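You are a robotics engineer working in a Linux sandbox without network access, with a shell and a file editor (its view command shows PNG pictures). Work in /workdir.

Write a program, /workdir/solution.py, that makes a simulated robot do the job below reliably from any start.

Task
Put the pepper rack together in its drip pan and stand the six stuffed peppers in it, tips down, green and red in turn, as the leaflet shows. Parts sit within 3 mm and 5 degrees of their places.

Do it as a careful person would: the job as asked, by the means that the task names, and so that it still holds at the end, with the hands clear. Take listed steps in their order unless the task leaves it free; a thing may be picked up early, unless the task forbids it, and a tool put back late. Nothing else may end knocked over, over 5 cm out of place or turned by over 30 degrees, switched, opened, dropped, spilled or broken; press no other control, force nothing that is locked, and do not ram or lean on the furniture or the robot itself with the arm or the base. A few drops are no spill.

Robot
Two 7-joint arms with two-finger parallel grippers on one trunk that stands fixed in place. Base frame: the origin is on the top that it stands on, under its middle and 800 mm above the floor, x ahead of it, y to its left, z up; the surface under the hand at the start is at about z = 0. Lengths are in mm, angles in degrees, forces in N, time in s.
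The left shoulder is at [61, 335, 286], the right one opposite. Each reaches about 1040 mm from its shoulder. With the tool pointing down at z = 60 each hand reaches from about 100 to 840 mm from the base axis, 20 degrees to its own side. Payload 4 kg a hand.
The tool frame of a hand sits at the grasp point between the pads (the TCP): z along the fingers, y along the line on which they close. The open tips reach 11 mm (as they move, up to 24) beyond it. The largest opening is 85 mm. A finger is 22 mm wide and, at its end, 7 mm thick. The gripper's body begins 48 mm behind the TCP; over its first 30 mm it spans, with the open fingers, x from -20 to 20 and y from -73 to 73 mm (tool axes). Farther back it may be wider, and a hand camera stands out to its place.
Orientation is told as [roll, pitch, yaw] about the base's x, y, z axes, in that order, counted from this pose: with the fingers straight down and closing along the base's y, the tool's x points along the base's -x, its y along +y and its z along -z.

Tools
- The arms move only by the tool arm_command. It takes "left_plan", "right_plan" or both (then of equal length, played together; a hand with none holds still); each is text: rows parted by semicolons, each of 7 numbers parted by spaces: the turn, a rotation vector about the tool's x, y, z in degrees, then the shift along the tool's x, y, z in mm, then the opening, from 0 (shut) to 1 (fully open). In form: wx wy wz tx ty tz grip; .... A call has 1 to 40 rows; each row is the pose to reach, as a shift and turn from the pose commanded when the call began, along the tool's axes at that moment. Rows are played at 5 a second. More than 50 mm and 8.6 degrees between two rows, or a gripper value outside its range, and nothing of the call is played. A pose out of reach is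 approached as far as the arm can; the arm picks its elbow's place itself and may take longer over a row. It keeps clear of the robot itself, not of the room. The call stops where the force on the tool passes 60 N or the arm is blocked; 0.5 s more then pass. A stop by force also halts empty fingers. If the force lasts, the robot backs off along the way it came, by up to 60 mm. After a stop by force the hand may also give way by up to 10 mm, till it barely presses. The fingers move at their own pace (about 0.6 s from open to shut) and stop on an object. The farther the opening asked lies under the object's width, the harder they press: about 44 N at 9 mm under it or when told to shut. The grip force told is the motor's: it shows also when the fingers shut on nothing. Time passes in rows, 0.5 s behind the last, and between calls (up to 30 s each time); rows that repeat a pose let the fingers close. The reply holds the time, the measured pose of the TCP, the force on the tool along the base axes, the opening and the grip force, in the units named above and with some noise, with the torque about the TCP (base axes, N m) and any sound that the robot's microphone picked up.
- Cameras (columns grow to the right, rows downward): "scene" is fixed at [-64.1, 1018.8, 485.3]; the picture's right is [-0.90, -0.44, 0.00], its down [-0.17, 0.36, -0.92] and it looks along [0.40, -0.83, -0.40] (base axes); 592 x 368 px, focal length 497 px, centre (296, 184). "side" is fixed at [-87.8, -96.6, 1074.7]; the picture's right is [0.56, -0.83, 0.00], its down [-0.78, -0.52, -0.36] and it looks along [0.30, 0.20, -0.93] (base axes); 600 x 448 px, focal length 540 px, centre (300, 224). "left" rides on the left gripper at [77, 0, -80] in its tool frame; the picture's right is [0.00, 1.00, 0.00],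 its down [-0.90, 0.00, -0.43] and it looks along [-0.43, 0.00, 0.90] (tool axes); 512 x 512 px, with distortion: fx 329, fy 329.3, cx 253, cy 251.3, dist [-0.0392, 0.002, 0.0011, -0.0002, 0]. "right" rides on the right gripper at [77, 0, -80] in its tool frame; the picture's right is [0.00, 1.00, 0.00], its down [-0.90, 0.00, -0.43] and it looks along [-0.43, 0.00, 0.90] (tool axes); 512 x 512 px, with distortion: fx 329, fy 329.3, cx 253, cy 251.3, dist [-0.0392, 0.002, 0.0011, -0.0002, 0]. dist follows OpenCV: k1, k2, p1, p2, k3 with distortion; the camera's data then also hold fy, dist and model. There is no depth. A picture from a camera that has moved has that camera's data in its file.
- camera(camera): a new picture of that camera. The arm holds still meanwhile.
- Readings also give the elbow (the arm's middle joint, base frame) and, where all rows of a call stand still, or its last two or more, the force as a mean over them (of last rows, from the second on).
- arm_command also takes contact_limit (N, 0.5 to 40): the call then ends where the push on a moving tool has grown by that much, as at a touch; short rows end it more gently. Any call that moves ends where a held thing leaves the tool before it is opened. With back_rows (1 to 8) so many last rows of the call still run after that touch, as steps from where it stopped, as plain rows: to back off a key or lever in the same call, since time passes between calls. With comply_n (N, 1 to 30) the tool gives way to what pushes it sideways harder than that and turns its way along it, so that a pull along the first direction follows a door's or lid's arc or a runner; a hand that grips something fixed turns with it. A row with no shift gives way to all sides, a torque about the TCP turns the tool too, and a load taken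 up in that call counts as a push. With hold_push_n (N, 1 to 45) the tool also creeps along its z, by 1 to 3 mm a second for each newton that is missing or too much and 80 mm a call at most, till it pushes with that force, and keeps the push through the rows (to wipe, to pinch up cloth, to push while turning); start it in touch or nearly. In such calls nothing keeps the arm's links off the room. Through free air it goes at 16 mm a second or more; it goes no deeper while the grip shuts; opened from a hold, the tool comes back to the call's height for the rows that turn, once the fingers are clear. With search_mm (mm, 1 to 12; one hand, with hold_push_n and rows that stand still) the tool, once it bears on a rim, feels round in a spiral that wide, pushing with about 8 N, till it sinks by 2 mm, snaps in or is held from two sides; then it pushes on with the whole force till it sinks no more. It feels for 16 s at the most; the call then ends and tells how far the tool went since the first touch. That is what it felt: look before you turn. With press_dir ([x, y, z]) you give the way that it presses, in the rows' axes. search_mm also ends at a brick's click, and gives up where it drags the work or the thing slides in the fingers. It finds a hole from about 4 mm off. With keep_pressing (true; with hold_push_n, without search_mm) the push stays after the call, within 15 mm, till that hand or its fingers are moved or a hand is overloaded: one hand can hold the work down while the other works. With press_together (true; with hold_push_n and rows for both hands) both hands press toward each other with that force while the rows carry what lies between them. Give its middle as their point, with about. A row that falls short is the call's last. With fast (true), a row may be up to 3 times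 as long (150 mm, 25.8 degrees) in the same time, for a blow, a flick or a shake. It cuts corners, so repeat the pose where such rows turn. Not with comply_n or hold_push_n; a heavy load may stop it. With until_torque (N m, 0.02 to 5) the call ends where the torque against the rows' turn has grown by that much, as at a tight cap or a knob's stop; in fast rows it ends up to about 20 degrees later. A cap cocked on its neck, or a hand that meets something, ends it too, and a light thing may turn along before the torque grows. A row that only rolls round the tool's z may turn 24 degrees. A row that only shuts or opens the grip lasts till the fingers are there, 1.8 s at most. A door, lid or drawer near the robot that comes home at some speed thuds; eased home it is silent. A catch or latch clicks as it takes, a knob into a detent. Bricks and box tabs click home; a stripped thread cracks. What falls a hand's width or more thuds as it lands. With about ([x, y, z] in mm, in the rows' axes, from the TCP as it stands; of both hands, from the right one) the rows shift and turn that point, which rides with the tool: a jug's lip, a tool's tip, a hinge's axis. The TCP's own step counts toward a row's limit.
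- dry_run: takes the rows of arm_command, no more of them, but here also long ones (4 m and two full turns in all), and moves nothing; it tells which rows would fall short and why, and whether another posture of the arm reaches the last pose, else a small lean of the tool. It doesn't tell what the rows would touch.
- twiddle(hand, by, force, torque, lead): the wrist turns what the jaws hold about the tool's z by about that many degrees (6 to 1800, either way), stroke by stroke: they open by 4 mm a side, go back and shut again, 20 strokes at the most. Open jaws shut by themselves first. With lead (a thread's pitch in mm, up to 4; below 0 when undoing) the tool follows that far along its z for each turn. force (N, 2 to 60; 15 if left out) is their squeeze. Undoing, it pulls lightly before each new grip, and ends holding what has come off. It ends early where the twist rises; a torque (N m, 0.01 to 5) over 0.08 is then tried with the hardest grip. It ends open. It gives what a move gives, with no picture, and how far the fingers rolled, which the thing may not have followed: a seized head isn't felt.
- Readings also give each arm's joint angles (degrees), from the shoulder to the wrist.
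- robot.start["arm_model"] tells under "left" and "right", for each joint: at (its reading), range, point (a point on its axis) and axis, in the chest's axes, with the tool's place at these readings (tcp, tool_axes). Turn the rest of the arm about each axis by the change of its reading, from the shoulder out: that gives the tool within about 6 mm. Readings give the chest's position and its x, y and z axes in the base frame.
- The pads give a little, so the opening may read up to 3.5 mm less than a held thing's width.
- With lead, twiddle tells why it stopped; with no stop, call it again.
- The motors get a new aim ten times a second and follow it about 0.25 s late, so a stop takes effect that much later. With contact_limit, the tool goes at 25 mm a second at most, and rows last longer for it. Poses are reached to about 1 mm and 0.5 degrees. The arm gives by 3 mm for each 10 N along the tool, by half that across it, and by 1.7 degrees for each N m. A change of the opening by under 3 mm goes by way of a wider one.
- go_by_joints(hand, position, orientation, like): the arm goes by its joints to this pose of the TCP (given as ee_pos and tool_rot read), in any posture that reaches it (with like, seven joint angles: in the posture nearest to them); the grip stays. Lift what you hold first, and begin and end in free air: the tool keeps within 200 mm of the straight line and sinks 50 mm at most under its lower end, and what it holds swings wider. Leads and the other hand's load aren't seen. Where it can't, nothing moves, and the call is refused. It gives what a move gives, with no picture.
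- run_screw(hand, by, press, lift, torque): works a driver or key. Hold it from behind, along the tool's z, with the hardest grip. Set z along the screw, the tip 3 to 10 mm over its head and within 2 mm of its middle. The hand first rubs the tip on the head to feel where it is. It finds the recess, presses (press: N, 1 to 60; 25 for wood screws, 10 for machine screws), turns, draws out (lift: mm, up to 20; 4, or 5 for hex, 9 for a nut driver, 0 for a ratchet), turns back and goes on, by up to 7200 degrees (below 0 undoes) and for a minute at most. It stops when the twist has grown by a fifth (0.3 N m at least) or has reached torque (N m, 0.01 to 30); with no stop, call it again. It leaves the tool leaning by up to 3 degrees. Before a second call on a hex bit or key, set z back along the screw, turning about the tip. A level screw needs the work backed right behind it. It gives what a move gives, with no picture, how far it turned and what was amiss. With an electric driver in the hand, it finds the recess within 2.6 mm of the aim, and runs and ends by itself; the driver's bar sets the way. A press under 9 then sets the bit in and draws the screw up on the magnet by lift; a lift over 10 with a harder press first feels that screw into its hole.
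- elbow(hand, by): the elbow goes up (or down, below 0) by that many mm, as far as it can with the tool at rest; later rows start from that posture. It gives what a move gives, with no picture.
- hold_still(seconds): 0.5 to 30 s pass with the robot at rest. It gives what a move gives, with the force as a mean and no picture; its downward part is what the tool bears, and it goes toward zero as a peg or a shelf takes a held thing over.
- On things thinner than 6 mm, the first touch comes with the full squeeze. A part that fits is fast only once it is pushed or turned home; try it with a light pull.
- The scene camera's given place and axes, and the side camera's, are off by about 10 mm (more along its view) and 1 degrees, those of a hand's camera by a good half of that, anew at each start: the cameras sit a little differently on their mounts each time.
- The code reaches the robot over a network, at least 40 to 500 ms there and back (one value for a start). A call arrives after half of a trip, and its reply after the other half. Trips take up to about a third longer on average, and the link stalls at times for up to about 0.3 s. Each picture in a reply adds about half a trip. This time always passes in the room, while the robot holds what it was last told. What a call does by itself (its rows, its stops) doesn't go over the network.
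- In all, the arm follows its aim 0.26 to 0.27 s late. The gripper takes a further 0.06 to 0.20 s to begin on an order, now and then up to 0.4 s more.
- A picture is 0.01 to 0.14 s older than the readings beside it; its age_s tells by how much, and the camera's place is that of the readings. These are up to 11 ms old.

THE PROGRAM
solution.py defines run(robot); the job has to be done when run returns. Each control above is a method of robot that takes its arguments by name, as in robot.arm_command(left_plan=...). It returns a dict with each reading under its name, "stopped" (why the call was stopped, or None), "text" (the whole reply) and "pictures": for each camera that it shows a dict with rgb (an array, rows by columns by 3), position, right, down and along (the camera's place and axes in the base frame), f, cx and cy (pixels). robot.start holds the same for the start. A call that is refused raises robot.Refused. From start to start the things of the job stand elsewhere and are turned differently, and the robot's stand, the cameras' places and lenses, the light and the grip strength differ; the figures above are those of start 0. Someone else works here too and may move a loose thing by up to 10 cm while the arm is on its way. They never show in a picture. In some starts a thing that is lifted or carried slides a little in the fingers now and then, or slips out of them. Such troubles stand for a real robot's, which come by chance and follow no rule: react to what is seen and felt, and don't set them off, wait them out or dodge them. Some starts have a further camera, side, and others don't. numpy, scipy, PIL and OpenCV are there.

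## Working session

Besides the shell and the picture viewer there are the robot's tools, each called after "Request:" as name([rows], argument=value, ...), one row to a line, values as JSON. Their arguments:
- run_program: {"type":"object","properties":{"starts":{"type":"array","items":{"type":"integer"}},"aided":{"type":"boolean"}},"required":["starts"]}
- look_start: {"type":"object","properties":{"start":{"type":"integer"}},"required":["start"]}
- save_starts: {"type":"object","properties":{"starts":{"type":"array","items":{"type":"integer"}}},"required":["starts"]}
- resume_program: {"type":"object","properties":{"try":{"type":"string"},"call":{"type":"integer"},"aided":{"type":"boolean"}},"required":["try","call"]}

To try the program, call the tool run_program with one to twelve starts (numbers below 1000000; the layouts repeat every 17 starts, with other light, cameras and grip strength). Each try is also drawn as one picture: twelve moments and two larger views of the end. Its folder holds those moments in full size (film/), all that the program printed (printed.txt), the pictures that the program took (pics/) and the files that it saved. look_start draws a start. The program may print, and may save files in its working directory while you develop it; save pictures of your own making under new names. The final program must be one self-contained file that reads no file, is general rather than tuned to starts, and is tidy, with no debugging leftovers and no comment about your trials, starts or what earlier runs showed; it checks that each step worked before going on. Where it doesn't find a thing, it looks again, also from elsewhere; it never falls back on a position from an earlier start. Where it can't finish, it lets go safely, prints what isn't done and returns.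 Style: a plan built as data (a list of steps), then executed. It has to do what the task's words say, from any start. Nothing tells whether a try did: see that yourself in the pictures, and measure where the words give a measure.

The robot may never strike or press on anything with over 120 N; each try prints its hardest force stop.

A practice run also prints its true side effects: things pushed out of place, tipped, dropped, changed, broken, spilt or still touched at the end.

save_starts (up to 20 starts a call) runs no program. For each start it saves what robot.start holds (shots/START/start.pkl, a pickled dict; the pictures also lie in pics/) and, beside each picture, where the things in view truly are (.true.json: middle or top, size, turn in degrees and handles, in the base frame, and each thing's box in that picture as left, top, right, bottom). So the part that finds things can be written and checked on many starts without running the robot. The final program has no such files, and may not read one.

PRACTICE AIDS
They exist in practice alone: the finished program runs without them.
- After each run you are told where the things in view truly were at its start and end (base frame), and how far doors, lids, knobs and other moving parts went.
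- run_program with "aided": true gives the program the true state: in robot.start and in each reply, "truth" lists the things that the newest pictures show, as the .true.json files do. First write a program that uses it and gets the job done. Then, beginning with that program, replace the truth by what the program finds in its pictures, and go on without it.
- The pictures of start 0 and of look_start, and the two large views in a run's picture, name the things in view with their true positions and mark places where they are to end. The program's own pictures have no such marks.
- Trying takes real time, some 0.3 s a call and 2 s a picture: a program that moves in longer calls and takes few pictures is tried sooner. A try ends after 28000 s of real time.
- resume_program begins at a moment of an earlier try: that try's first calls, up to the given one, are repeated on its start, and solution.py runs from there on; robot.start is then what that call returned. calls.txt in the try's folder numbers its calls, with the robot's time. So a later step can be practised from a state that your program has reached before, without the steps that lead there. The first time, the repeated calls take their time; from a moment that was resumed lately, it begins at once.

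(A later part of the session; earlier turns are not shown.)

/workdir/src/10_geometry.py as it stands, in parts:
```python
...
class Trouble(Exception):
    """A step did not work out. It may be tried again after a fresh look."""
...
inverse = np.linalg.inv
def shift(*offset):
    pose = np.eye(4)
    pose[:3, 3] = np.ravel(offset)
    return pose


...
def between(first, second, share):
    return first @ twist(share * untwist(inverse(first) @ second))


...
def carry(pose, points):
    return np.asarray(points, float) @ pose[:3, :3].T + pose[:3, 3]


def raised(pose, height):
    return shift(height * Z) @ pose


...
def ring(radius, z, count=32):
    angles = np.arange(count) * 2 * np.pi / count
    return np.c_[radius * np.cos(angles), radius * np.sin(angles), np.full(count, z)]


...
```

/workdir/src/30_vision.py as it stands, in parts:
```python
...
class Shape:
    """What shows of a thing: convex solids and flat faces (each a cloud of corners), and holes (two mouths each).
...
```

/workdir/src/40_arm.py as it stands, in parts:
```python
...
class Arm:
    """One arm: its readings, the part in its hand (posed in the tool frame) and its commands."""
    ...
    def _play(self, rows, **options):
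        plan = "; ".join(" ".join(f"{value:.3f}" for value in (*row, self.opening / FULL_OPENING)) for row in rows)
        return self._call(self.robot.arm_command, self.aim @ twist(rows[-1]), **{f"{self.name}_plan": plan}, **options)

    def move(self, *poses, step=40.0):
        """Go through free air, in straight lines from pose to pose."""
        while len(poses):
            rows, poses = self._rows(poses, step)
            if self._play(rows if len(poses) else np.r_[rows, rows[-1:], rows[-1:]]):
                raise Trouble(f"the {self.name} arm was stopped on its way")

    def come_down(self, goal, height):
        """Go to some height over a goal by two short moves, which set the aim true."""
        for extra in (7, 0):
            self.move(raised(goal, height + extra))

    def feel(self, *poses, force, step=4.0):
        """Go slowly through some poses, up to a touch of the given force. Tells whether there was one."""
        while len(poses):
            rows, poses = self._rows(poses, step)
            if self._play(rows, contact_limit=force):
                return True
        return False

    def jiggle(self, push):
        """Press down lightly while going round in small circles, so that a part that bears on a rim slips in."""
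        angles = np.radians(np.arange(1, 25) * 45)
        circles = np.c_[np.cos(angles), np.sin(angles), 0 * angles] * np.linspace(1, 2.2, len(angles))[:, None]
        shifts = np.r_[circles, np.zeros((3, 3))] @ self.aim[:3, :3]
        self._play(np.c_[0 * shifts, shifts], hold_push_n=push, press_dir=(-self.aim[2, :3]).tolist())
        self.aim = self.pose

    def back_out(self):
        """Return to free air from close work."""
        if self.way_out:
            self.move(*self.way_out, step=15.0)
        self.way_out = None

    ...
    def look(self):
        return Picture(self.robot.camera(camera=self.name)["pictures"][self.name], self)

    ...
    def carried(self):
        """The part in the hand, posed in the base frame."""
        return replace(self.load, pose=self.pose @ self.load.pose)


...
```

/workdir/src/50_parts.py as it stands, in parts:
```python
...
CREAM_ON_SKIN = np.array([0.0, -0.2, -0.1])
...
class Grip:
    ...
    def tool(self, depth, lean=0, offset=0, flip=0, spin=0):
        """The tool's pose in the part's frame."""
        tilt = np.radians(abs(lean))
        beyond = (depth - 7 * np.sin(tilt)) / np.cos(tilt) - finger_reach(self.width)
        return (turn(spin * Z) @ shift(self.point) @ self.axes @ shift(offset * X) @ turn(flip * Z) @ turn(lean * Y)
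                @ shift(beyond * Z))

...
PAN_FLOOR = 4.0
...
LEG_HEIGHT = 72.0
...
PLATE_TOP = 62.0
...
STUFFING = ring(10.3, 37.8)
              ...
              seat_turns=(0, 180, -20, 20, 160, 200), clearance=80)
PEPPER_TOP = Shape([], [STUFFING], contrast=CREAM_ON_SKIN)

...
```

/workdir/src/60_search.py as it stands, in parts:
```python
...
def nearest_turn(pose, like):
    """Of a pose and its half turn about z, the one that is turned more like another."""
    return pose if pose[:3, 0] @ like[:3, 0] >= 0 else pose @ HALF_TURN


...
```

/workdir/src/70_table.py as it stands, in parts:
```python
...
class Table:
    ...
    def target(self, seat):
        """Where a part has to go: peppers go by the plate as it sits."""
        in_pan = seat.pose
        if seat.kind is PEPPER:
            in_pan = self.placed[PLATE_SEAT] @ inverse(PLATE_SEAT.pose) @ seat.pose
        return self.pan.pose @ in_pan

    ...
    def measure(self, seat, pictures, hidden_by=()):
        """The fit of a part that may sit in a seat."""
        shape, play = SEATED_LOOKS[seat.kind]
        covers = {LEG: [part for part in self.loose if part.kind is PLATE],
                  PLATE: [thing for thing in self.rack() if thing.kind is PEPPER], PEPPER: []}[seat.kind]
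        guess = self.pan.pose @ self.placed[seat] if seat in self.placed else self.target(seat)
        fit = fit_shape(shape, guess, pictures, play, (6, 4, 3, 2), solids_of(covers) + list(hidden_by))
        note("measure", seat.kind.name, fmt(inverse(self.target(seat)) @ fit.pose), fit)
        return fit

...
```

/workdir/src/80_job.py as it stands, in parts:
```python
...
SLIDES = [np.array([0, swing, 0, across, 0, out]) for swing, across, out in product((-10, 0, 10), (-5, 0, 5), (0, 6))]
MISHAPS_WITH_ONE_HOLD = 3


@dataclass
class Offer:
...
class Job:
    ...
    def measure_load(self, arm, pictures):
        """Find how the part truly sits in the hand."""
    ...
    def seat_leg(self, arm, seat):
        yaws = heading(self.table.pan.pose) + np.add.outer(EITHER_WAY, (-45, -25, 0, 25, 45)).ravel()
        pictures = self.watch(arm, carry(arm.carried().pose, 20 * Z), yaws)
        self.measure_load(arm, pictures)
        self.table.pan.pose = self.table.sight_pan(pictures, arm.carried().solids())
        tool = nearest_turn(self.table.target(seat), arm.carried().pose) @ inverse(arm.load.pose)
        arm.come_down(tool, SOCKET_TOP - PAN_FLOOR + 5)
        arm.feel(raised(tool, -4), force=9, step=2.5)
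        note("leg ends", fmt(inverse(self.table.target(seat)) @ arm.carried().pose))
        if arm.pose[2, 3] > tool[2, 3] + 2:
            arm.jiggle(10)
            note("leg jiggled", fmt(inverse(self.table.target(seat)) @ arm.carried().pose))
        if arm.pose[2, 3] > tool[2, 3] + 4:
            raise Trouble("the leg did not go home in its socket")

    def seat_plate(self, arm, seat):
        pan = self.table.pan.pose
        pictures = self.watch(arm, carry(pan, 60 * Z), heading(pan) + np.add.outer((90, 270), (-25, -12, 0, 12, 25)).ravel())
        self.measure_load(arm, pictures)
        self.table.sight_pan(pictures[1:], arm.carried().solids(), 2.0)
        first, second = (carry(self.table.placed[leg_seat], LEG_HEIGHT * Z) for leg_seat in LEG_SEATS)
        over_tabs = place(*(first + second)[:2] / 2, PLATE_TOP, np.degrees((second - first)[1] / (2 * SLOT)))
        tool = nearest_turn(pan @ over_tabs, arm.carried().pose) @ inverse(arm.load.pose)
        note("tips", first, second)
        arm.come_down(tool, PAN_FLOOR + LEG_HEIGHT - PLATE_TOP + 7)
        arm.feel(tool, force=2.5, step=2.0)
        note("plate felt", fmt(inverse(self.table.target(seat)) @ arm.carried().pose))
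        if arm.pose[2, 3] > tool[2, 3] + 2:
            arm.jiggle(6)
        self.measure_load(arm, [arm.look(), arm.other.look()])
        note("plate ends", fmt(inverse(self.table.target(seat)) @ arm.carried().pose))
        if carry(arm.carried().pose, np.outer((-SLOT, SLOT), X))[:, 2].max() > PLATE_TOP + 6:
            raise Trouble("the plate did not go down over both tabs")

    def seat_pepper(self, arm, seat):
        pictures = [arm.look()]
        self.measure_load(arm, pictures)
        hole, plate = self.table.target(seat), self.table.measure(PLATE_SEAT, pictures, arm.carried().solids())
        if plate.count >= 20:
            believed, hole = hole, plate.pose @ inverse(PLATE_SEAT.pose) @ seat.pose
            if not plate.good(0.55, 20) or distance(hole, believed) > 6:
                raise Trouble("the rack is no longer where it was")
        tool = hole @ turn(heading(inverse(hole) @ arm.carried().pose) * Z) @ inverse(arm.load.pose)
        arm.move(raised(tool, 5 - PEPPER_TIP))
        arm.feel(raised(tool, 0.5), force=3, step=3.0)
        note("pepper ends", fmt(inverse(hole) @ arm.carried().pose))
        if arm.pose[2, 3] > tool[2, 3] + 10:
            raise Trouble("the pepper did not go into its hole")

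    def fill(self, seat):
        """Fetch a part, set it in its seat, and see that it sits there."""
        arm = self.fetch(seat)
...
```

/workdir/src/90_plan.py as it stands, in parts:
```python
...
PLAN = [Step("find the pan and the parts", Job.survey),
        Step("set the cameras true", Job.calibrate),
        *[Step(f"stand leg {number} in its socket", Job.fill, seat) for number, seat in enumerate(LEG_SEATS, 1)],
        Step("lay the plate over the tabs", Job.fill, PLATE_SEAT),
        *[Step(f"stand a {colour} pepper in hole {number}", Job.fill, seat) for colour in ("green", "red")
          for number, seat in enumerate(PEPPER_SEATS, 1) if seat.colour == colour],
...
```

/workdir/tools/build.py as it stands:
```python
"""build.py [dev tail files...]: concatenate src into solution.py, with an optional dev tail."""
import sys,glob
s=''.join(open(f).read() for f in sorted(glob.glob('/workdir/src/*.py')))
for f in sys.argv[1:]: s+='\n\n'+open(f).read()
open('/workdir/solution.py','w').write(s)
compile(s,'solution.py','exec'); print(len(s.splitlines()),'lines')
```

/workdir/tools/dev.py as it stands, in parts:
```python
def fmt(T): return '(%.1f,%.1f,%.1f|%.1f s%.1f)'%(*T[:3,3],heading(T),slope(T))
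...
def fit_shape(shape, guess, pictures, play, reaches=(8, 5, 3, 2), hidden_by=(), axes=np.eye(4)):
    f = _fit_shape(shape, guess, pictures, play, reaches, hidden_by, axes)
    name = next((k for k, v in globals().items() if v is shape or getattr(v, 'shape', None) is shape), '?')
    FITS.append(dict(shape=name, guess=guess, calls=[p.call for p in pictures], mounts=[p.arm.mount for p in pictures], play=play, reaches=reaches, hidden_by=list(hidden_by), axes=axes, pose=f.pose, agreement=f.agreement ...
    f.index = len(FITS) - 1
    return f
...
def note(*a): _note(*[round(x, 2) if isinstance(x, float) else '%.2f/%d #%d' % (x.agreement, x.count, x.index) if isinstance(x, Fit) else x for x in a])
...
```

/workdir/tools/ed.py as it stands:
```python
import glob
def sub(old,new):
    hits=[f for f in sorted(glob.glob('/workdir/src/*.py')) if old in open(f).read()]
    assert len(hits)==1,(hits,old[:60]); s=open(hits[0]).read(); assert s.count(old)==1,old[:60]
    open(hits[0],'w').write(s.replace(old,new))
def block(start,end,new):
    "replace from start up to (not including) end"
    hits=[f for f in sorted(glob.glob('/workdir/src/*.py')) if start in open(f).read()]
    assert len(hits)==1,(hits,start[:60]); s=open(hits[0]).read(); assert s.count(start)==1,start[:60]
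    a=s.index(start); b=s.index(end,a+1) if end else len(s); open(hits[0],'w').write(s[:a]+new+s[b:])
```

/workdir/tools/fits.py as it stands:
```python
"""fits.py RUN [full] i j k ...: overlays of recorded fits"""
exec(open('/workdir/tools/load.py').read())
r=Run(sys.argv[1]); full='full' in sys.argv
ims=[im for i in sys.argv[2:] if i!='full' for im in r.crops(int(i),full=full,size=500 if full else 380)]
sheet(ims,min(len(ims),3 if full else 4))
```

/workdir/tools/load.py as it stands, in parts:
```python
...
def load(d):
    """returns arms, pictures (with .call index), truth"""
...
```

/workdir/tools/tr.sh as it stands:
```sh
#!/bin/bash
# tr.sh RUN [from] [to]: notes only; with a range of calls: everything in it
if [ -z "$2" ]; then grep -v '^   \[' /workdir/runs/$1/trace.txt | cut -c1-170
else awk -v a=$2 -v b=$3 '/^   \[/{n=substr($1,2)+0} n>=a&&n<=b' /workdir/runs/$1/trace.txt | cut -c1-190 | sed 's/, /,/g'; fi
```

```bash
cd /workdir; cat > /tmp/e.py <<'EOF'
exec(open('tools/ed.py').read())
sub('PEPPER_TOP = Shape([], [STUFFING], contrast=CREAM_ON_SKIN)','PEPPER_TOP = Shape([], [ring(10.55, 37.8)], contrast=CREAM_ON_SKIN)')
sub('''        guess = self.pan.pose @ self.placed[seat] if seat in self.placed else self.target(seat)
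        fit = fit_shape(shape, guess, pictures,''','''        fit = fit_shape(shape, self.target(seat), pictures,''')
block('''    def jiggle(self, push):''','''    def back_out(self):''','''    def jiggle(self, goal, offsets, push):
        """Press down lightly while sliding about over a goal, so that a part that bears on a rim slips in."""
        shifts = ((goal - self.aim)[:3, 3] + np.r_[offsets, np.zeros((3, 3))]) * (X + Y) @ self.aim[:3, :3]
        self._play(np.c_[0 * shifts, shifts], hold_push_n=push, press_dir=(-self.aim[2, :3]).tolist())
        self.aim = raised(self.aim, self.pose[2, 3] - self.aim[2, 3])

    def centre_on(self, goal):
        """Nudge the tool sideways till it is over a goal."""
        for _ in range(3):
            error = (goal - self.pose)[:3, 3] * (X + Y)
            if np.linalg.norm(error) > 0.8:
                self.move(shift(0.8 * error) @ self.aim)

''')
sub('''MISHAPS_WITH_ONE_HOLD = 3
''','''MISHAPS_WITH_ONE_HOLD = 3
SPIRAL = np.tile(ring(1, 0, 8), (3, 1)) * np.linspace(1, 2.6, 24)[:, None]
SWEEP = ring(4.2, 0, 28)[:, 1:2] * X
''')
sub('''            arm.jiggle(10)
''','''            arm.jiggle(tool, SPIRAL, 10)
''')
block('''        first, second = (carry(self.table.placed[leg_seat]''','''        self.measure_load(arm, [arm.look(), arm.other.look()])
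        note("plate ends"''','''        tool = nearest_turn(self.table.target(seat), arm.carried().pose) @ inverse(arm.load.pose)
        arm.come_down(tool, PAN_FLOOR + LEG_HEIGHT - PLATE_TOP + 7)
        arm.feel(tool, force=2.5, step=2.0)
        note("plate felt", fmt(inverse(self.table.target(seat)) @ arm.carried().pose))
        if arm.pose[2, 3] > tool[2, 3] + 3:
            arm.jiggle(tool, SWEEP @ pan[:3, :3].T, 6)
''')
sub('''            raise Trouble("the plate did not go down over both tabs")
''','''            raise Trouble("the plate did not go down over both tabs")
        arm.centre_on(self.table.target(seat) @ inverse(arm.carried().pose) @ arm.pose if 0 else
                      shift((self.table.target(seat) - arm.carried().pose)[:3, 3]) @ arm.pose)
''')
sub('''        arm.centre_on(self.table.target(seat) @ inverse(arm.carried().pose) @ arm.pose if 0 else
                      shift((self.table.target(seat) - arm.carried().pose)[:3, 3]) @ arm.pose)
''','''        arm.centre_load(self.table.target(seat))
        note("plate centred", fmt(inverse(self.table.target(seat)) @ arm.carried().pose))
''')
sub('''    def centre_on(self, goal):
        """Nudge the tool sideways till it is over a goal."""
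        for _ in range(3):
            error = (goal - self.pose)[:3, 3] * (X + Y)''','''    def centre_load(self, goal):
        """Nudge the part in the hand sideways till it is over a goal."""
        for _ in range(3):
            error = (goal - self.carried().pose)[:3, 3] * (X + Y)''')
sub('''            raise Trouble("the pepper did not go into its hole")
''','''            raise Trouble("the pepper did not go into its hole")
        arm.centre_load(hole)
        note("pepper centred", fmt(inverse(hole) @ arm.carried().pose))
''')
sub('''    def seat_plate(self, arm, seat):
''','''    def seat_plate(self, arm, seat):
        """A leg may lean in its socket. The sweep is wide enough to catch its tab even as it drags the tab along."""
''')
EOF
python3 /tmp/e.py; cat > tools/short.py <<'EOF'
PLAN[5:11] = []
EOF
cat > tools/skew.py <<'EOF'
# dev: offset errors when seating legs and the plate
import random
_come, _feel, _jig = Arm.come_down, Arm.feel, Arm.jiggle
def _dev_come(self, goal, height):
    rng = random.Random(int(abs(self.pose[0, 3]) * 1000)); a = rng.uniform(0, 6.28)
    self.skew = shift(2.3 * np.cos(a), 2.3 * np.sin(a), 0); note('skew', self.skew[:2, 3])
    _come(self, self.skew @ goal, height)
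def _dev_feel(self, *poses, **k):
    s = getattr(self, 'skew', None); self.skew2, self.skew = s, None
    return _feel(self, *([s @ p for p in poses] if s is not None else poses), **k)
def _dev_jig(self, goal, offsets, push):
    return _jig(self, between(np.eye(4), self.skew2, 0.5) @ goal, offsets, push)
Arm.come_down, Arm.feel, Arm.jiggle = _dev_come, _dev_feel, _dev_jig
EOF
python3 tools/build.py tools/short.py tools/rec.py tools/dev.py tools/skew.py
```

```text
1894 lines
```

Request:
run_program(starts=[41,44,48,49,50,51], aided=true)

```text
start 41: the program ran to its end; ended at 407 s after 134 calls; force stops 0; side effects: none; picture: runs/017_start41/film.png
truly, at the start (base frame, mm): drip pan middle [371.0, 71.0, 10.0], turned -5.0 degrees; rack leg middle [233.0, 453.0, 44.0], turned -85.0 degrees; rack leg middle [243.0, 354.0, 44.0], turned -85.0 degrees; holed rack plate middle [214.0, 202.0, 6.0], turned 175.0 degrees; green stuffed pepper middle [229.0, -208.0, 24.0], turned -73.0 degrees; red stuffed pepper middle [251.0, -280.0, 24.0], turned -73.0 degrees; green stuffed pepper middle [361.0, -247.0, 24.0], turned -73.0 degrees; red stuffed pepper middle [273.0, -352.0, 24.0], turned -73.0 degrees; green stuffed pepper middle [383.0, -319.0, 24.0], turned -73.0 degrees; red stuffed pepper middle [340.0, -175.0, 24.0], turned -73.0 degrees; pepper board middle [311.0, -265.0, 6.0], turned -73.0 degrees; leaflet middle [553.0, 436.0, 133.0], turned -90.0 degrees
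truly, at the end (base frame, mm): drip pan middle [371.0, 71.0, 10.0], turned -5.0 degrees; rack leg middle [245.0, 81.0, 40.0], turned 175.0 degrees; rack leg middle [496.0, 60.0, 40.0], turned -5.0 degrees; holed rack plate middle [332.0, 312.0, 14.0], turned -170.0 degrees; green stuffed pepper middle [229.0, -208.0, 24.0], turned -73.0 degrees; red stuffed pepper middle [251.0, -280.0, 24.0], turned -73.0 degrees; green stuffed pepper middle [361.0, -247.0, 24.0], turned -73.0 degrees; red stuffed pepper middle [273.0, -352.0, 24.0], turned -73.0 degrees; green stuffed pepper middle [383.0, -319.0, 24.0], turned -73.0 degrees; red stuffed pepper middle [340.0, -175.0, 24.0], turned -73.0 degrees; rack board middle [296.0, 426.0, 13.0], turned -83.0 degrees; leaflet middle [572.0, 441.0, 133.0], turned -86.0 degrees; pepper board middle [311.0, -265.0, 6.0], turned -73.0 degrees
lay the plate over the tabs: the plate did not go down over both tabs
lay the plate over the tabs: the plate did not go down over both tabs
lay the plate over the tabs: the plate slipped out of the left hand
lay the plate over the tabs: the fingers met something on their way to the plate
lay the plate over the tabs: the fingers met something on their way to the plate
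not done: lay the plate over the tabs

start 44: the program ran to its end; ended at 218 s after 97 calls; force stops 0; side effects: none; picture: runs/017_start44/film.png
truly, at the start (base frame, mm): drip pan middle [483.0, -93.0, 10.0], turned 59.0 degrees; rack leg middle [340.0, 295.0, 44.0], turned -90.0 degrees; rack leg middle [340.0, 195.0, 44.0], turned -90.0 degrees; holed rack plate middle [306.0, 56.0, 6.0], turned -7.0 degrees; green stuffed pepper middle [399.0, -329.0, 24.0], turned -88.0 degrees; red stuffed pepper middle [402.0, -404.0, 24.0], turned -88.0 degrees; green stuffed pepper middle [517.0, -399.0, 24.0], turned -88.0 degrees; red stuffed pepper middle [406.0, -479.0, 24.0], turned -88.0 degrees; green stuffed pepper middle [521.0, -474.0, 24.0], turned -88.0 degrees; red stuffed pepper middle [514.0, -324.0, 24.0], turned -88.0 degrees; pepper board middle [464.0, -404.0, 6.0], turned -88.0 degrees; rack board middle [400.0, 245.0, 13.0], turned -90.0 degrees; leaflet middle [642.0, 290.0, 133.0], turned -90.0 degrees
truly, at the end (base frame, mm): drip pan middle [483.0, -93.0, 10.0], turned 59.0 degrees; rack leg middle [547.0, 16.0, 40.0], turned -121.0 degrees; rack leg middle [418.0, -201.0, 40.0], turned -121.0 degrees; holed rack plate middle [482.0, -93.0, 56.0], turned 59.0 degrees; green stuffed pepper middle [399.0, -329.0, 24.0], turned -88.0 degrees; red stuffed pepper middle [402.0, -404.0, 24.0], turned -88.0 degrees; green stuffed pepper middle [517.0, -399.0, 24.0], turned -88.0 degrees; red stuffed pepper middle [406.0, -479.0, 24.0], turned -88.0 degrees; green stuffed pepper middle [521.0, -474.0, 24.0], turned -88.0 degrees; red stuffed pepper middle [514.0, -324.0, 24.0], turned -88.0 degrees; pepper board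 middle [464.0, -404.0, 6.0], turned -88.0 degrees; rack board middle [400.0, 245.0, 13.0], turned -90.0 degrees; leaflet middle [642.0, 290.0, 133.0], turned -90.0 degrees
lay the plate over the tabs: the fingers met something on their way to the plate

start 48: the program ran to its end; ended at 190 s after 84 calls; force stops 0; side effects: none; picture: runs/017_start48/film.png
truly, at the start (base frame, mm): drip pan middle [233.0, 29.0, 10.0], turned -90.0 degrees; rack leg middle [227.0, 402.0, 44.0], turned -85.0 degrees; rack leg middle [236.0, 302.0, 44.0], turned -85.0 degrees; holed rack plate middle [366.0, 180.0, 15.0], turned 98.0 degrees; green stuffed pepper middle [217.0, -257.0, 24.0], turned -87.0 degrees; red stuffed pepper middle [221.0, -332.0, 24.0], turned -87.0 degrees; green stuffed pepper middle [336.0, -326.0, 24.0], turned -87.0 degrees; red stuffed pepper middle [225.0, -407.0, 24.0], turned -87.0 degrees; green stuffed pepper middle [339.0, -401.0, 24.0], turned -87.0 degrees; red stuffed pepper middle [332.0, -251.0, 24.0], turned -87.0 degrees; pepper board middle [283.0, -332.0, 6.0], turned -87.0 degrees
truly, at the end (base frame, mm): drip pan middle [233.0, 29.0, 10.0], turned -90.0 degrees; rack leg middle [234.0, 155.0, 40.0], turned -90.0 degrees; rack leg middle [233.0, -97.0, 40.0], turned -90.0 degrees; holed rack plate middle [234.0, 28.0, 56.0], turned 90.0 degrees; green stuffed pepper middle [217.0, -257.0, 24.0], turned -87.0 degrees; red stuffed pepper middle [221.0, -332.0, 24.0], turned -87.0 degrees; green stuffed pepper middle [336.0, -326.0, 24.0], turned -87.0 degrees; red stuffed pepper middle [225.0, -407.0, 24.0], turned -87.0 degrees; green stuffed pepper middle [339.0, -401.0, 24.0], turned -87.0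 degrees; red stuffed pepper middle [332.0, -251.0, 24.0], turned -87.0 degrees; leaflet middle [534.0, 388.0, 133.0], turned -88.0 degrees; rack board middle [291.0, 357.0, 13.0], turned -85.0 degrees; pepper board middle [283.0, -332.0, 6.0], turned -87.0 degrees

start 49: the program ran to its end; ended at 202 s after 97 calls; force stops 0; side effects: none; picture: runs/017_start49/film.png
truly, at the start (base frame, mm): drip pan middle [328.0, -40.0, 10.0], turned 94.0 degrees; rack leg middle [290.0, 347.0, 44.0], turned -90.0 degrees; rack leg middle [291.0, 247.0, 44.0], turned -90.0 degrees; holed rack plate middle [400.0, 298.0, 22.0], turned -90.0 degrees; green stuffed pepper middle [237.0, -299.0, 24.0], turned -89.0 degrees; red stuffed pepper middle [238.0, -374.0, 24.0], turned -89.0 degrees; green stuffed pepper middle [353.0, -372.0, 24.0], turned -89.0 degrees; red stuffed pepper middle [239.0, -449.0, 24.0], turned -89.0 degrees; green stuffed pepper middle [354.0, -447.0, 24.0], turned -89.0 degrees; red stuffed pepper middle [352.0, -297.0, 24.0], turned -89.0 degrees; pepper board middle [300.0, -376.0, 6.0], turned -89.0 degrees; leaflet middle [591.0, 297.0, 133.0], turned -93.0 degrees
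truly, at the end (base frame, mm): drip pan middle [328.0, -40.0, 10.0], turned 94.0 degrees; rack leg middle [318.0, 86.0, 40.0], turned -86.0 degrees; rack leg middle [338.0, -165.0, 40.0], turned -86.0 degrees; holed rack plate middle [328.0, -39.0, 56.0], turned 94.0 degrees; green stuffed pepper middle [237.0, -299.0, 24.0], turned -89.0 degrees; red stuffed pepper middle [238.0, -374.0, 24.0], turned -89.0 degrees; green stuffed pepper middle [353.0, -372.0, 24.0], turned -89.0 degrees; red stuffed pepper middle [239.0, -449.0, 24.0], turned -89.0 degrees; green stuffed pepper middle [354.0, -447.0, 24.0], turned -89.0 degrees; red stuffed pepper middle [352.0, -297.0, 24.0], turned -89.0 degrees; pepper board middle [300.0, -376.0, 6.0], turned -89.0 degrees; rack board middle [350.0, 297.0, 13.0], turned -90.0 degrees; leaflet middle [591.0, 297.0, 133.0], turned -93.0 degrees
lay the plate over the tabs: the plate did not go down over both tabs

start 50: the program ran to its end; ended at 234 s after 100 calls; force stops 0; side effects: none; picture: runs/017_start50/film.png
truly, at the start (base frame, mm): drip pan middle [414.0, 76.0, 10.0], turned 169.0 degrees; rack leg middle [322.0, 498.0, 44.0], turned -99.0 degrees; rack leg middle [307.0, 399.0, 44.0], turned -99.0 degrees; holed rack plate middle [423.0, 431.0, 22.0], turned -99.0 degrees; green stuffed pepper middle [279.0, -167.0, 24.0], turned -78.0 degrees; red stuffed pepper middle [294.0, -240.0, 24.0], turned -78.0 degrees; green stuffed pepper middle [407.0, -217.0, 24.0], turned -78.0 degrees; red stuffed pepper middle [310.0, -314.0, 24.0], turned -78.0 degrees; green stuffed pepper middle [422.0, -290.0, 24.0], turned -78.0 degrees; red stuffed pepper middle [391.0, -143.0, 24.0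], turned -78.0 degrees; pepper board middle [356.0, -231.0, 6.0], turned -78.0 degrees; rack board middle [374.0, 439.0, 13.0], turned -99.0 degrees; leaflet middle [626.0, 465.0, 133.0], turned -90.0 degrees
truly, at the end (base frame, mm): drip pan middle [414.0, 76.0, 10.0], turned 169.0 degrees; rack leg middle [537.0, 51.0, 40.0], turned 169.0 degrees; rack leg middle [290.0, 101.0, 40.0], turned 169.0 degrees; holed rack plate middle [413.0, 76.0, 56.0], turned 169.0 degrees; green stuffed pepper middle [279.0, -167.0, 24.0], turned -78.0 degrees; red stuffed pepper middle [294.0, -240.0, 24.0], turned -78.0 degrees; green stuffed pepper middle [407.0, -217.0, 24.0], turned -78.0 degrees; red stuffed pepper middle [310.0, -314.0, 24.0], turned -78.0 degrees; green stuffed pepper middle [422.0, -290.0, 24.0], turned -78.0 degrees; red stuffed pepper middle [391.0, -143.0, 24.0], turned -78.0 degrees; rack board middle [374.0, 439.0, 13.0], turned -99.0 degrees; pepper board middle [356.0, -231.0, 6.0], turned -78.0 degrees; leaflet middle [626.0, 465.0, 133.0], turned -90.0 degrees
lay the plate over the tabs: the plate did not go down over both tabs

start 51: the program ran to its end; ended at 248 s after 103 calls; force stops 0; side effects: none; picture: runs/017_start51/film.png
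truly, at the start (base frame, mm): drip pan middle [294.0, 104.0, 10.0], turned -157.0 degrees; rack leg middle [193.0, 507.0, 44.0], turned -78.0 degrees; rack leg middle [213.0, 409.0, 44.0], turned -78.0 degrees; holed rack plate middle [311.0, 481.0, 22.0], turned -78.0 degrees; green stuffed pepper middle [270.0, -148.0, 24.0], turned -101.0 degrees; red stuffed pepper middle [256.0, -222.0, 24.0], turned -101.0 degrees; green stuffed pepper middle [369.0, -244.0, 24.0], turned -101.0 degrees; red stuffed pepper middle [242.0, -296.0, 24.0], turned -101.0 degrees; green stuffed pepper middle [355.0, -317.0, 24.0], turned -101.0 degrees; red stuffed pepper middle [383.0, -170.0, 24.0], turned -101.0 degrees; pepper board middle [316.0, -237.0, 6.0], turned -101.0 degrees; leaflet middle [519.0, 463.0, 133.0], turned -90.0 degrees; rack board middle [262.0, 471.0, 13.0], turned -78.0 degrees
truly, at the end (base frame, mm): drip pan middle [294.0, 104.0, 10.0], turned -157.0 degrees; rack leg middle [410.0, 152.0, 40.0], turned -157.0 degrees; rack leg middle [178.0, 56.0, 40.0], turned -157.0 degrees; holed rack plate middle [294.0, 103.0, 56.0], turned -157.0 degrees; green stuffed pepper middle [270.0, -148.0, 24.0], turned -101.0 degrees; red stuffed pepper middle [256.0, -222.0, 24.0], turned -101.0 degrees; green stuffed pepper middle [369.0, -244.0, 24.0], turned -101.0 degrees; red stuffed pepper middle [242.0, -296.0, 24.0], turned -101.0 degrees; green stuffed pepper middle [355.0, -317.0, 24.0], turned -101.0 degrees; red stuffed pepper middle [383.0, -170.0, 24.0], turned -101.0 degrees; leaflet middle [519.0, 463.0, 133.0], turned -90.0 degrees; rack board middle [262.0, 471.0, 13.0], turned -78.0 degrees; pepper board middle [316.0, -237.0, 6.0], turned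 -101.0 degrees
lay the plate over the tabs: the plate did not go down over both tabs
```

```bash
cd /workdir; for s in 44 48 49 50 51; do echo "#### $s"; tools/tr.sh 017_start$s | grep  '^==\|^!!\|^skew\|plate felt\|plate ends\|centred\|leg ends\|jiggled\|measure leg.* \(0\.9\|1\.0\)\|measure plate.* \(0\.9\|1\.0\)' | grep -v '== \(find\|set\|take\)'; done
```

```text
#### 44
== stand leg 1 in its socket
skew [-0.4 -2.3]
leg ends (-0.7,0.4,-0.7|-179.7 s0.6)
measure leg (-0.4,0.0,0.4|0.0 s0.2) 0.94/32 #55
== stand leg 2 in its socket
skew [-0.3  2.3]
leg ends (0.2,-0.3,0.8|180.0 s0.5)
measure leg (-0.5,0.0,0.4|0.0 s0.2) 0.94/32 #62
measure leg (-0.1,0.0,0.1|-0.0 s0.4) 0.97/29 #63
== lay the plate over the tabs
!! the fingers met something on their way to the plate
measure leg (-0.4,0.0,0.4|0.0 s0.1) 0.94/32 #84
measure leg (-0.1,0.0,0.1|-0.0 s0.5) 0.97/29 #85
== lay the plate over the tabs
skew [-1.6 -1.6]
plate felt (-1.7,0.5,15.9|179.9 s0.2)
plate ends (-2.0,-0.3,-0.1|179.9 s0.3)
plate centred (-0.4,-0.2,-0.2|179.9 s0.3)
measure plate (-0.2,0.8,0.8|-0.1 s0.5) 0.98/349 #91
#### 48
== stand leg 1 in its socket
skew [-2.2 -0.7]
leg ends (0.7,0.6,-0.5|-180.0 s0.3)
measure leg (0.2,0.0,-0.0|0.0 s0.2) 0.97/31 #55
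== stand leg 2 in its socket
skew [ 2.3 -0.4]
leg ends (-0.2,0.2,1.1|179.8 s0.6)
measure leg (0.3,0.1,0.1|0.0 s0.1) 0.97/32 #62
measure leg (-0.1,-0.0,0.1|-0.0 s0.0) 1.00/29 #63
== lay the plate over the tabs
skew [ 2.2 -0.8]
plate felt (-0.8,-2.1,4.0|-0.1 s0.1)
plate ends (-1.1,-1.2,0.1|-0.1 s0.1)
plate centred (-0.7,-0.2,0.1|-0.3 s0.2)
measure plate (-0.4,-0.0,0.1|-0.1 s0.1) 1.00/342 #69
#### 49
== stand leg 1 in its socket
skew [-0.4  2.3]
leg ends (-0.5,-0.5,-1.6|-179.9 s0.4)
measure leg (-0.1,-0.0,0.0|-0.0 s0.0) 0.97/32 #55
== stand leg 2 in its socket
skew [-2.2  0.7]
leg ends (0.7,-0.2,0.1|-179.8 s0.3)
measure leg (-0.1,-0.0,0.1|-0.0 s0.1) 0.97/32 #62
measure leg (0.5,-0.0,0.3|0.0 s0.2) 0.97/29 #63
== lay the plate over the tabs
skew [ 1.5 -1.8]
plate felt (-2.0,-1.6,15.8|-179.8 s0.2)
plate ends (-1.1,-1.6,15.9|-179.8 s0.1)
!! the plate did not go down over both tabs
measure leg (0.1,-0.0,0.1|-0.0 s0.1) 0.97/32 #71
measure leg (0.6,0.0,0.3|0.0 s0.2) 0.97/31 #72
== lay the plate over the tabs
skew [-2.1  0.9]
plate felt (-0.2,1.0,0.0|179.9 s0.2)
plate ends (-0.2,1.1,0.2|179.9 s0.3)
plate centred (0.2,0.4,0.4|179.9 s0.2)
measure plate (0.2,-0.5,-0.0|0.2 s0.2) 1.00/340 #77
#### 50
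== stand leg 1 in its socket
skew [-1.3  1.9]
leg ends (-1.9,-1.7,13.8|0.3 s0.1)
leg jiggled (-0.0,0.8,-1.2|-0.3 s0.4)
measure leg (0.2,-0.0,0.0|0.1 s0.1) 0.97/33 #55
== stand leg 2 in its socket
skew [-2.3 -0.3]
leg ends (1.1,-1.4,11.8|-0.2 s0.3)
leg jiggled (0.2,-0.5,-1.2|-0.0 s0.5)
measure leg (0.1,-0.0,0.0|0.1 s0.0) 0.97/36 #62
measure leg (0.1,-0.0,0.1|0.0 s0.3) 1.00/32 #63
== lay the plate over the tabs
skew [2.1 0.9]
plate felt (-2.3,-1.7,16.4|179.9 s0.2)
plate ends (-1.3,-0.5,16.2|179.9 s0.2)
!! the plate did not go down over both tabs
measure leg (0.5,-0.1,0.1|0.0 s0.2) 0.97/34 #71
measure leg (0.5,-0.0,0.2|0.0 s0.1) 1.00/31 #72
== lay the plate over the tabs
skew [-2.   1.2]
plate felt (2.1,-1.1,16.3|-179.9 s0.1)
plate ends (0.1,0.2,0.1|179.9 s0.7)
plate centred (0.1,0.2,0.1|179.9 s0.7)
measure plate (0.6,0.4,-0.1|0.0 s0.1) 0.99/364 #77
#### 51
== stand leg 1 in its socket
skew [-2.1  1. ]
leg ends (0.4,-0.2,-0.9|-179.9 s0.6)
measure leg (0.4,-0.0,0.2|-0.0 s0.1) 0.97/32 #55
== stand leg 2 in its socket
skew [-2.   1.2]
leg ends (0.4,0.6,-1.2|-180.0 s0.1)
measure leg (0.3,-0.0,0.2|-0.0 s0.1) 0.97/31 #62
measure leg (0.2,0.0,0.1|0.0 s0.2) 0.97/31 #63
== lay the plate over the tabs
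skew [ 2.3 -0. ]
plate felt (3.9,-0.8,16.2|0.1 s0.1)
plate ends (0.5,-1.4,16.1|0.1 s0.3)
!! the plate did not go down over both tabs
measure leg (0.5,-0.0,0.2|-0.0 s0.3) 1.00/29 #119
measure leg (0.4,-0.1,0.3|0.0 s0.3) 0.97/31 #120
== lay the plate over the tabs
skew [-0.6 -2.2]
plate felt (-1.4,-2.8,1.8|0.1 s0.1)
plate ends (-1.4,-2.8,1.8|0.1 s0.1)
plate centred (0.0,-0.7,0.9|0.2 s0.1)
measure plate (-0.2,-1.0,0.5|0.1 s0.4) 1.00/338 #125
```

```bash
cd /workdir; awk '/== lay the plate/{c++} c>=1' runs/017_start41/trace.txt | grep -v 'pic \|^found\|^confirm pan' | cut -c1-175 | sed 's/, /,/g'
```

```text
== lay the plate over the tabs
   [58] t165 left rows7 [213.9,163.6,147.5] [-0.1,-11.4,90.2] w 85.2 0.1 F [0.1,0.3,0.4]  
   [60] t170 left rows14 [251.4,202.2,148.8] [-0.3,-11.4,-179.6] w 85.2 0.2 F [0.4,0.1,-0.3]  
locate plate (214.0,201.7,13.6|175.0 s0.4) -> (214.1,201.9,12.2|175.0 s0.5) 0.94/561 #67
   [62] t194 left rows4 [222.8,203.7,84.3] [0.6,-22.1,174.8] w 85.2 0.1 F [0.6,0.0,-0.3]  
confirm plate (214.1,201.9,12.2|175.0 s0.5) -> (214.0,201.9,12.1|175.0 s0.3) 1.00/147 #112
   [64] t196 left rows3 [220.9,203.6,67.7] [0.1,-22.1,175.0] w 85.2 0.1 F [1.0,0.9,-0.3]  
   [65] t198 left rows2 [220.9,203.6,67.7] [0.1,-22.0,175.0] w 72.4 0.1 F [0.0,0.1,-0.3]  
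   [66] t201 left rows12 feel [218.4,199.4,20.5] [0.6,-22.1,174.7] w 72.4 0.1 F [0.5,0.1,-0.2]  
   [67] t203 left rows2 [218.9,199.6,22.7] [0.4,-22.0,174.7] w 56.0 36.6 F [0.6,0.1,8.5]  
   [68] t206 left rows7 [217.7,199.6,81.6] [0.6,-22.1,174.8] w 56.0 37.2 F [0.7,0.8,-3.1]  
   [69] t209 left rows9 [378.8,69.5,129.6] [-0.1,-22.0,175.4] w 56.0 36.5 F [0.0,0.0,-2.9]  
   [70] t213 right rows15 [359.1,-58.8,204.2] [-0.1,-34.4,85.3] w 85.2 0.1 F [-0.3,0.0,0.2]  
load plate [-0.1 -0.   0.2  0.7  0.2  0.3] 0.92/366 #113
skew [-1.3  1.9]
   [73] t216 left rows3 [373.8,72.0,102.1] [-0.1,-22.0,175.4] w 56.0 36.4 F [-0.3,0.3,-2.1]  
   [74] t218 left rows3 [373.5,72.3,93.4] [-0.1,-22.0,175.4] w 56.0 36.9 F [1.0,0.0,-2.8]  
   [75] t220 left rows11 feel [372.9,72.0,88.1] [0.0,-21.8,175.4] w 56.0 36.6 F [0.0,0.0,-0.9] stopped in row 4 (left hand): the force on the tool changed by as much as 
plate felt (2.6,-0.7,15.6|0.0 s0.3)
   [76] t227 left rows31 [374.9,72.1,80.3] [0.0,-21.5,175.5] w 56.0 36.8 F [-0.4,-0.8,4.1]  
load plate [-0.3  2.6 -0.4 -0.1  0.1 -0.7] 0.84/337 #115
plate ends (0.4,-0.9,8.4|0.6 s3.1)
!! the plate did not go down over both tabs
   [79] t231 left rows6 [376.1,70.2,125.3] [0.0,-22.4,175.0] w 56.0 36.8 F [0.5,-0.1,-3.2]  
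   [80] t235 left rows14 [359.6,399.2,171.4] [-0.2,0.0,-135.1] w 56.0 37.0 F [0.3,0.3,-1.6]  
   [81] t240 right rows19 [357.2,60.6,320.2] [0.1,15.5,-149.9] w 85.2 0.0 F [0.8,0.4,-0.7]  
   [83] t244 right rows8 [363.1,51.3,223.4] [0.2,12.2,-109.9] w 85.2 0.1 F [-0.6,0.1,0.5]  
measure plate (-0.8,-0.0,-3.0|0.6 s0.3) 0.14/335 #118
measure leg (0.3,-0.1,0.1|-0.0 s0.5) 0.97/32 #119
measure leg (-0.1,0.0,-0.0|-0.0 s0.1) 1.00/29 #120
== lay the plate over the tabs
   [85] t250 right rows15 [356.9,-402.5,302.1] [0.1,0.2,-135.0] w 85.2 0.1 F [-0.1,-0.4,0.7]  
   [86] t254 left rows14 [376.4,71.2,123.2] [-0.4,-24.7,175.0] w 56.0 37.1 F [1.0,0.4,-2.6]  
   [87] t259 right rows20 [389.8,-81.4,177.8] [0.3,-44.3,97.1] w 85.2 0.0 F [0.4,1.7,-0.8]  
slides 0.60/341 #121 0.96/323 #131
load plate [ 0.   0.3  0.4  1.  -0.1  4.5] 0.96/323 #131
skew [ 1.5 -1.8]
   [90] t264 left rows3 [379.3,68.8,102.1] [-0.9,-25.0,175.7] w 56.0 36.9 F [0.5,-0.9,-2.7]  
   [91] t266 left rows3 [379.4,67.7,96.7] [-0.3,-25.0,175.5] w 56.0 37.2 F [-0.3,0.4,-2.5]  
   [92] t268 left rows11 feel [379.0,69.6,92.3] [-0.3,-25.0,175.5] w 56.0 36.7 F [0.0,0.5,-1.7] stopped in row 5 (left hand): the force on the tool changed by as much as
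plate felt (-1.4,0.7,16.3|0.1 s0.2)
   [93] t275 left rows31 [378.7,68.6,91.9] [-0.2,-25.0,175.5] w 56.0 37.0 F [0.5,0.1,3.1]  
load plate [ 0.   0.1 -0.1  0.1  0.  -0.4] 0.90/346 #141
plate ends (-1.5,1.7,16.2|0.2 s0.2)
!! the plate did not go down over both tabs
   [96] t279 left rows5 [375.1,71.2,123.2] [-0.4,-24.6,175.0] w 56.0 37.0 F [0.1,0.0,-2.3]  
   [97] t282 left rows14 [341.5,294.8,166.8] [-1.9,-10.2,-156.5] w 34.4 0.1 F [-0.3,-0.7,0.1] stopped in row 11 (left hand): the held thing left the tool; the commanded 
!! the plate slipped out of the left hand
   [98] t286 right rows13 [302.2,-234.0,380.0] [0.0,15.5,149.9] w 85.2 0.2 F [-0.4,-0.4,0.0]  
   [100] t289 left rows2 [342.1,293.7,166.6] [-1.7,-10.4,-156.7] w 84.9 0.1 F [0.0,0.0,-0.1]  
   [101] t292 left rows10 [332.2,87.4,379.1] [0.1,15.6,150.2] w 84.9 0.1 F [-1.0,-0.4,0.3]  
   [103] t298 left rows18 [312.1,410.1,381.4] [-0.1,15.2,-90.1] w 84.9 0.1 F [-0.1,0.0,0.4]  
   [105] t311 left rows13 [363.0,51.4,222.4] [-0.1,12.4,-110.1] w 84.9 0.0 F [-0.2,-0.4,-0.9]  
measure plate (-0.1,0.0,-4.2|0.1 s0.1) 0.15/344 #160
measure leg (0.6,-0.0,0.2|0.0 s0.3) 0.97/34 #161
measure leg (0.2,-0.0,0.2|0.0 s0.1) 1.00/31 #162
== lay the plate over the tabs
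   [107] t316 left rows10 [324.7,302.4,157.0] [-0.1,-1.8,-60.1] w 84.9 0.1 F [-0.2,-0.1,-1.1]  
   [109] t321 left rows14 [339.8,300.0,157.0] [0.1,-1.6,-150.0] w 84.9 0.0 F [-0.7,-0.6,0.4]  
locate plate (331.2,294.1,19.1|8.4 s1.3) -> (330.9,293.7,20.1|8.5 s0.4) 0.94/712 #169
   [111] t346 left rows5 [332.1,292.9,91.4] [0.7,-11.9,-171.7] w 84.9 0.0 F [0.0,-0.1,-0.5]  
confirm plate (330.9,293.7,20.1|8.5 s0.4) -> (330.9,293.6,19.6|8.6 s0.4) 1.00/182 #211
   [113] t348 left rows3 [332.2,292.6,75.5] [0.6,-12.4,-171.7] w 84.9 0.1 F [0.2,0.8,-0.3]  
   [114] t350 left rows2 [332.2,292.6,75.6] [0.6,-12.4,-171.7] w 72.0 0.0 F [-1.2,-0.9,-0.3]  
   [115] t354 left rows12 feel [334.0,293.6,37.2] [0.4,-12.4,-171.7] w 72.0 0.1 F [-0.2,-2.1,2.7] stopped in row 12 (left hand): the force on the tool changed by as much
!! the fingers met something on their way to the plate
   [116] t355 left rows2 [335.1,293.8,37.2] [0.5,-12.4,-171.6] w 85.2 0.1 F [-0.6,0.6,-0.2]  
   [117] t357 left rows5 [334.1,292.2,73.5] [0.5,-12.2,-171.6] w 85.2 0.1 F [0.5,0.2,-0.4]  
   [118] t360 right rows7 [423.1,-339.9,378.8] [0.2,15.5,119.8] w 85.2 0.1 F [0.1,-0.1,0.4]  
   [120] t365 left rows15 [454.5,-20.3,380.8] [-0.4,15.2,120.2] w 85.2 0.1 F [-0.5,-0.5,-0.1]  
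   [122] t370 left rows11 [418.9,310.8,383.5] [0.0,15.5,-180.0] w 85.2 0.0 F [-0.2,0.4,0.5]  
   [124] t382 left rows12 [366.0,90.8,224.6] [-0.3,12.2,100.2] w 85.2 0.1 F [-0.6,0.2,-0.5]  
measure plate (0.3,-1.6,-4.6|1.1 s0.1) 0.14/344 #230
measure leg (0.2,-0.0,0.0|0.0 s0.2) 1.00/32 #231
measure leg (-0.1,-0.0,0.2|0.0 s0.0) 1.00/31 #232
== lay the plate over the tabs
   [126] t389 left rows14 [335.7,302.7,89.9] [1.9,-11.9,-171.2] w 85.2 0.1 F [-0.1,0.0,-0.9]  
confirm plate (332.4,301.1,21.4|9.1 s1.8) -> (331.5,301.7,19.7|9.3 s0.4) 1.00/184 #233
   [128] t392 left rows3 [334.6,303.8,72.8] [0.2,-12.3,-170.9] w 85.2 0.1 F [-0.2,-0.2,0.4]  
   [129] t394 left rows2 [334.7,303.8,72.9] [0.2,-12.3,-170.9] w 72.4 0.0 F [0.7,-0.9,-0.1]  
   [130] t397 left rows11 feel [335.5,301.7,36.7] [-0.1,-12.3,-170.8] w 72.5 0.3 F [-1.5,-0.7,3.0] stopped in row 11 (left hand): the force on the tool changed by as muc
!! the fingers met something on their way to the plate
   [131] t399 left rows2 [335.6,303.3,36.6] [0.5,-12.4,-170.9] w 85.3 0.0 F [0.6,-0.7,-0.5]  
   [132] t401 left rows5 [333.6,303.8,75.0] [0.5,-12.3,-170.9] w 85.3 0.1 F [-0.5,0.2,-0.8]  
   [133] t404 left rows9 [354.7,403.2,299.2] [0.4,-0.2,-134.8] w 85.3 0.1 F [0.9,0.3,0.3]  
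   [134] t407 right rows7 [359.2,-401.3,297.9] [0.0,0.2,89.8] w 85.2 0.0 F [-0.5,0.0,-0.7]  
```

```bash
cd /workdir; python3 tools/fits.py 017_start41 full 169 211 233; python3 - <<'EOF'
import pickle
st,log=pickle.load(open('/workdir/runs/017_start41/log.pkl','rb'))
last={}
for i,(n,k,r) in enumerate(log):
    if isinstance(r,str): continue
    for t in r.get('truth',[]):
        if t['name'] in('holed rack plate','rack board','leaflet') and i>90:
            v=(tuple(t['centre']),t.get('turn_deg',t.get('turn')))
            if last.get(t['name'])!=v: print(i+1,n,t['name'],v)
            last[t['name']]=v
    if i in(96,114,129): print(r['text'][:600])
EOF
```

```text
92 arm_command holed rack plate ((373.0, 70.0, 72.0), None)
92 arm_command rack board ((298.0, 409.0, 13.0), None)
92 arm_command leaflet ((553.0, 436.0, 133.0), None)
93 arm_command holed rack plate ((372.0, 69.0, 72.0), None)
96 arm_command holed rack plate ((369.0, 72.0, 103.0), None)
97 arm_command holed rack plate ((331.0, 294.0, 14.0), None)
97 arm_command leaflet ((572.0, 441.0, 133.0), None)
time_s: 281.9
left_ee_pos: [341.5, 294.8, 166.8]
left_tool_rot: [-1.9, -10.2, -156.5]
left_ft_force: [-0.3, -0.7, 0.1]
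left_wrist_torque: [0.03, 0.01, -0.01]
left_width: 34.4
left_finger_force: 0.1
left_joint angles: [4.2, 15.4, 0.7, 119.0, -3.8, 55.6, -24.4]
left_elbow: [173.6, 328.5, 690.7]
right_ee_pos: [389.7, -81.2, 178.1]
right_tool_rot: [0.2, -44.3, 97.2]
right_ft_force: [0.2, -0.5, 0.2]
right_wrist_torque: [0.01, 0.03, 0.02]
right_width: 85.2
right_finger_force: 0.0
right_joint angles: [14.8, 26.5, 12.6, 120.8, -62.7, 59.2, -39.3]
right_elbow: [242.7, -289.4, 664.3]
left joints allow a
time_s: 353.6
left_ee_pos: [334.0, 293.6, 37.2]
left_tool_rot: [0.4, -12.4, -171.7]
left_ft_force: [-0.2, -2.1, 2.7]
left_wrist_torque: [0.06, 0.05, 0.01]
left_width: 72.0
left_finger_force: 0.1
left_joint angles: [-11.8, 36.2, -21.5, 125.8, 16.4, 33.0, -30.2]
left_elbow: [297.8, 383.5, 626.4]
right_ee_pos: [302.3, -234.0, 379.9]
right_tool_rot: [0.0, 15.5, 149.9]
right_ft_force: [-0.5, 0.1, 0.0]
right_wrist_torque: [0.04, -0.03, 0.06]
right_width: 85.2
right_finger_force: 0.0
right_joint angles: [35.3, -12.9, -2.3, 106.1, 14.0, 81.1, -69.2]
right_elbow: [-16.1, -387.9, 696.9]
left joints allo
116 arm_command holed rack plate ((332.0, 302.0, 14.0), None)
116 arm_command rack board ((297.0, 417.0, 13.0), None)
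time_s: 397.2
left_ee_pos: [335.5, 301.7, 36.7]
left_tool_rot: [-0.1, -12.3, -170.8]
left_ft_force: [-1.5, -0.7, 3.0]
left_wrist_torque: [0.12, -0.01, 0.0]
left_width: 72.5
left_finger_force: 0.3
left_joint angles: [-4.6, 34.6, -10.0, 126.1, 5.4, 31.9, -18.4]
left_elbow: [298.8, 355.7, 635.5]
right_ee_pos: [423.0, -339.7, 378.7]
right_tool_rot: [0.2, 15.5, 119.9]
right_ft_force: [1.1, -0.4, 0.1]
right_wrist_torque: [0.0, 0.02, 0.01]
right_width: 85.2
right_finger_force: 0.1
right_joint angles: [21.6, 1.9, 11.3, 93.5, 14.6, 79.9, -72.4]
right_elbow: [75.1, -328.3, 702.6]
left joints allow a tur
131 arm_command holed rack plate ((332.0, 312.0, 14.0), None)
131 arm_command rack board ((296.0, 426.0, 13.0), None)
```

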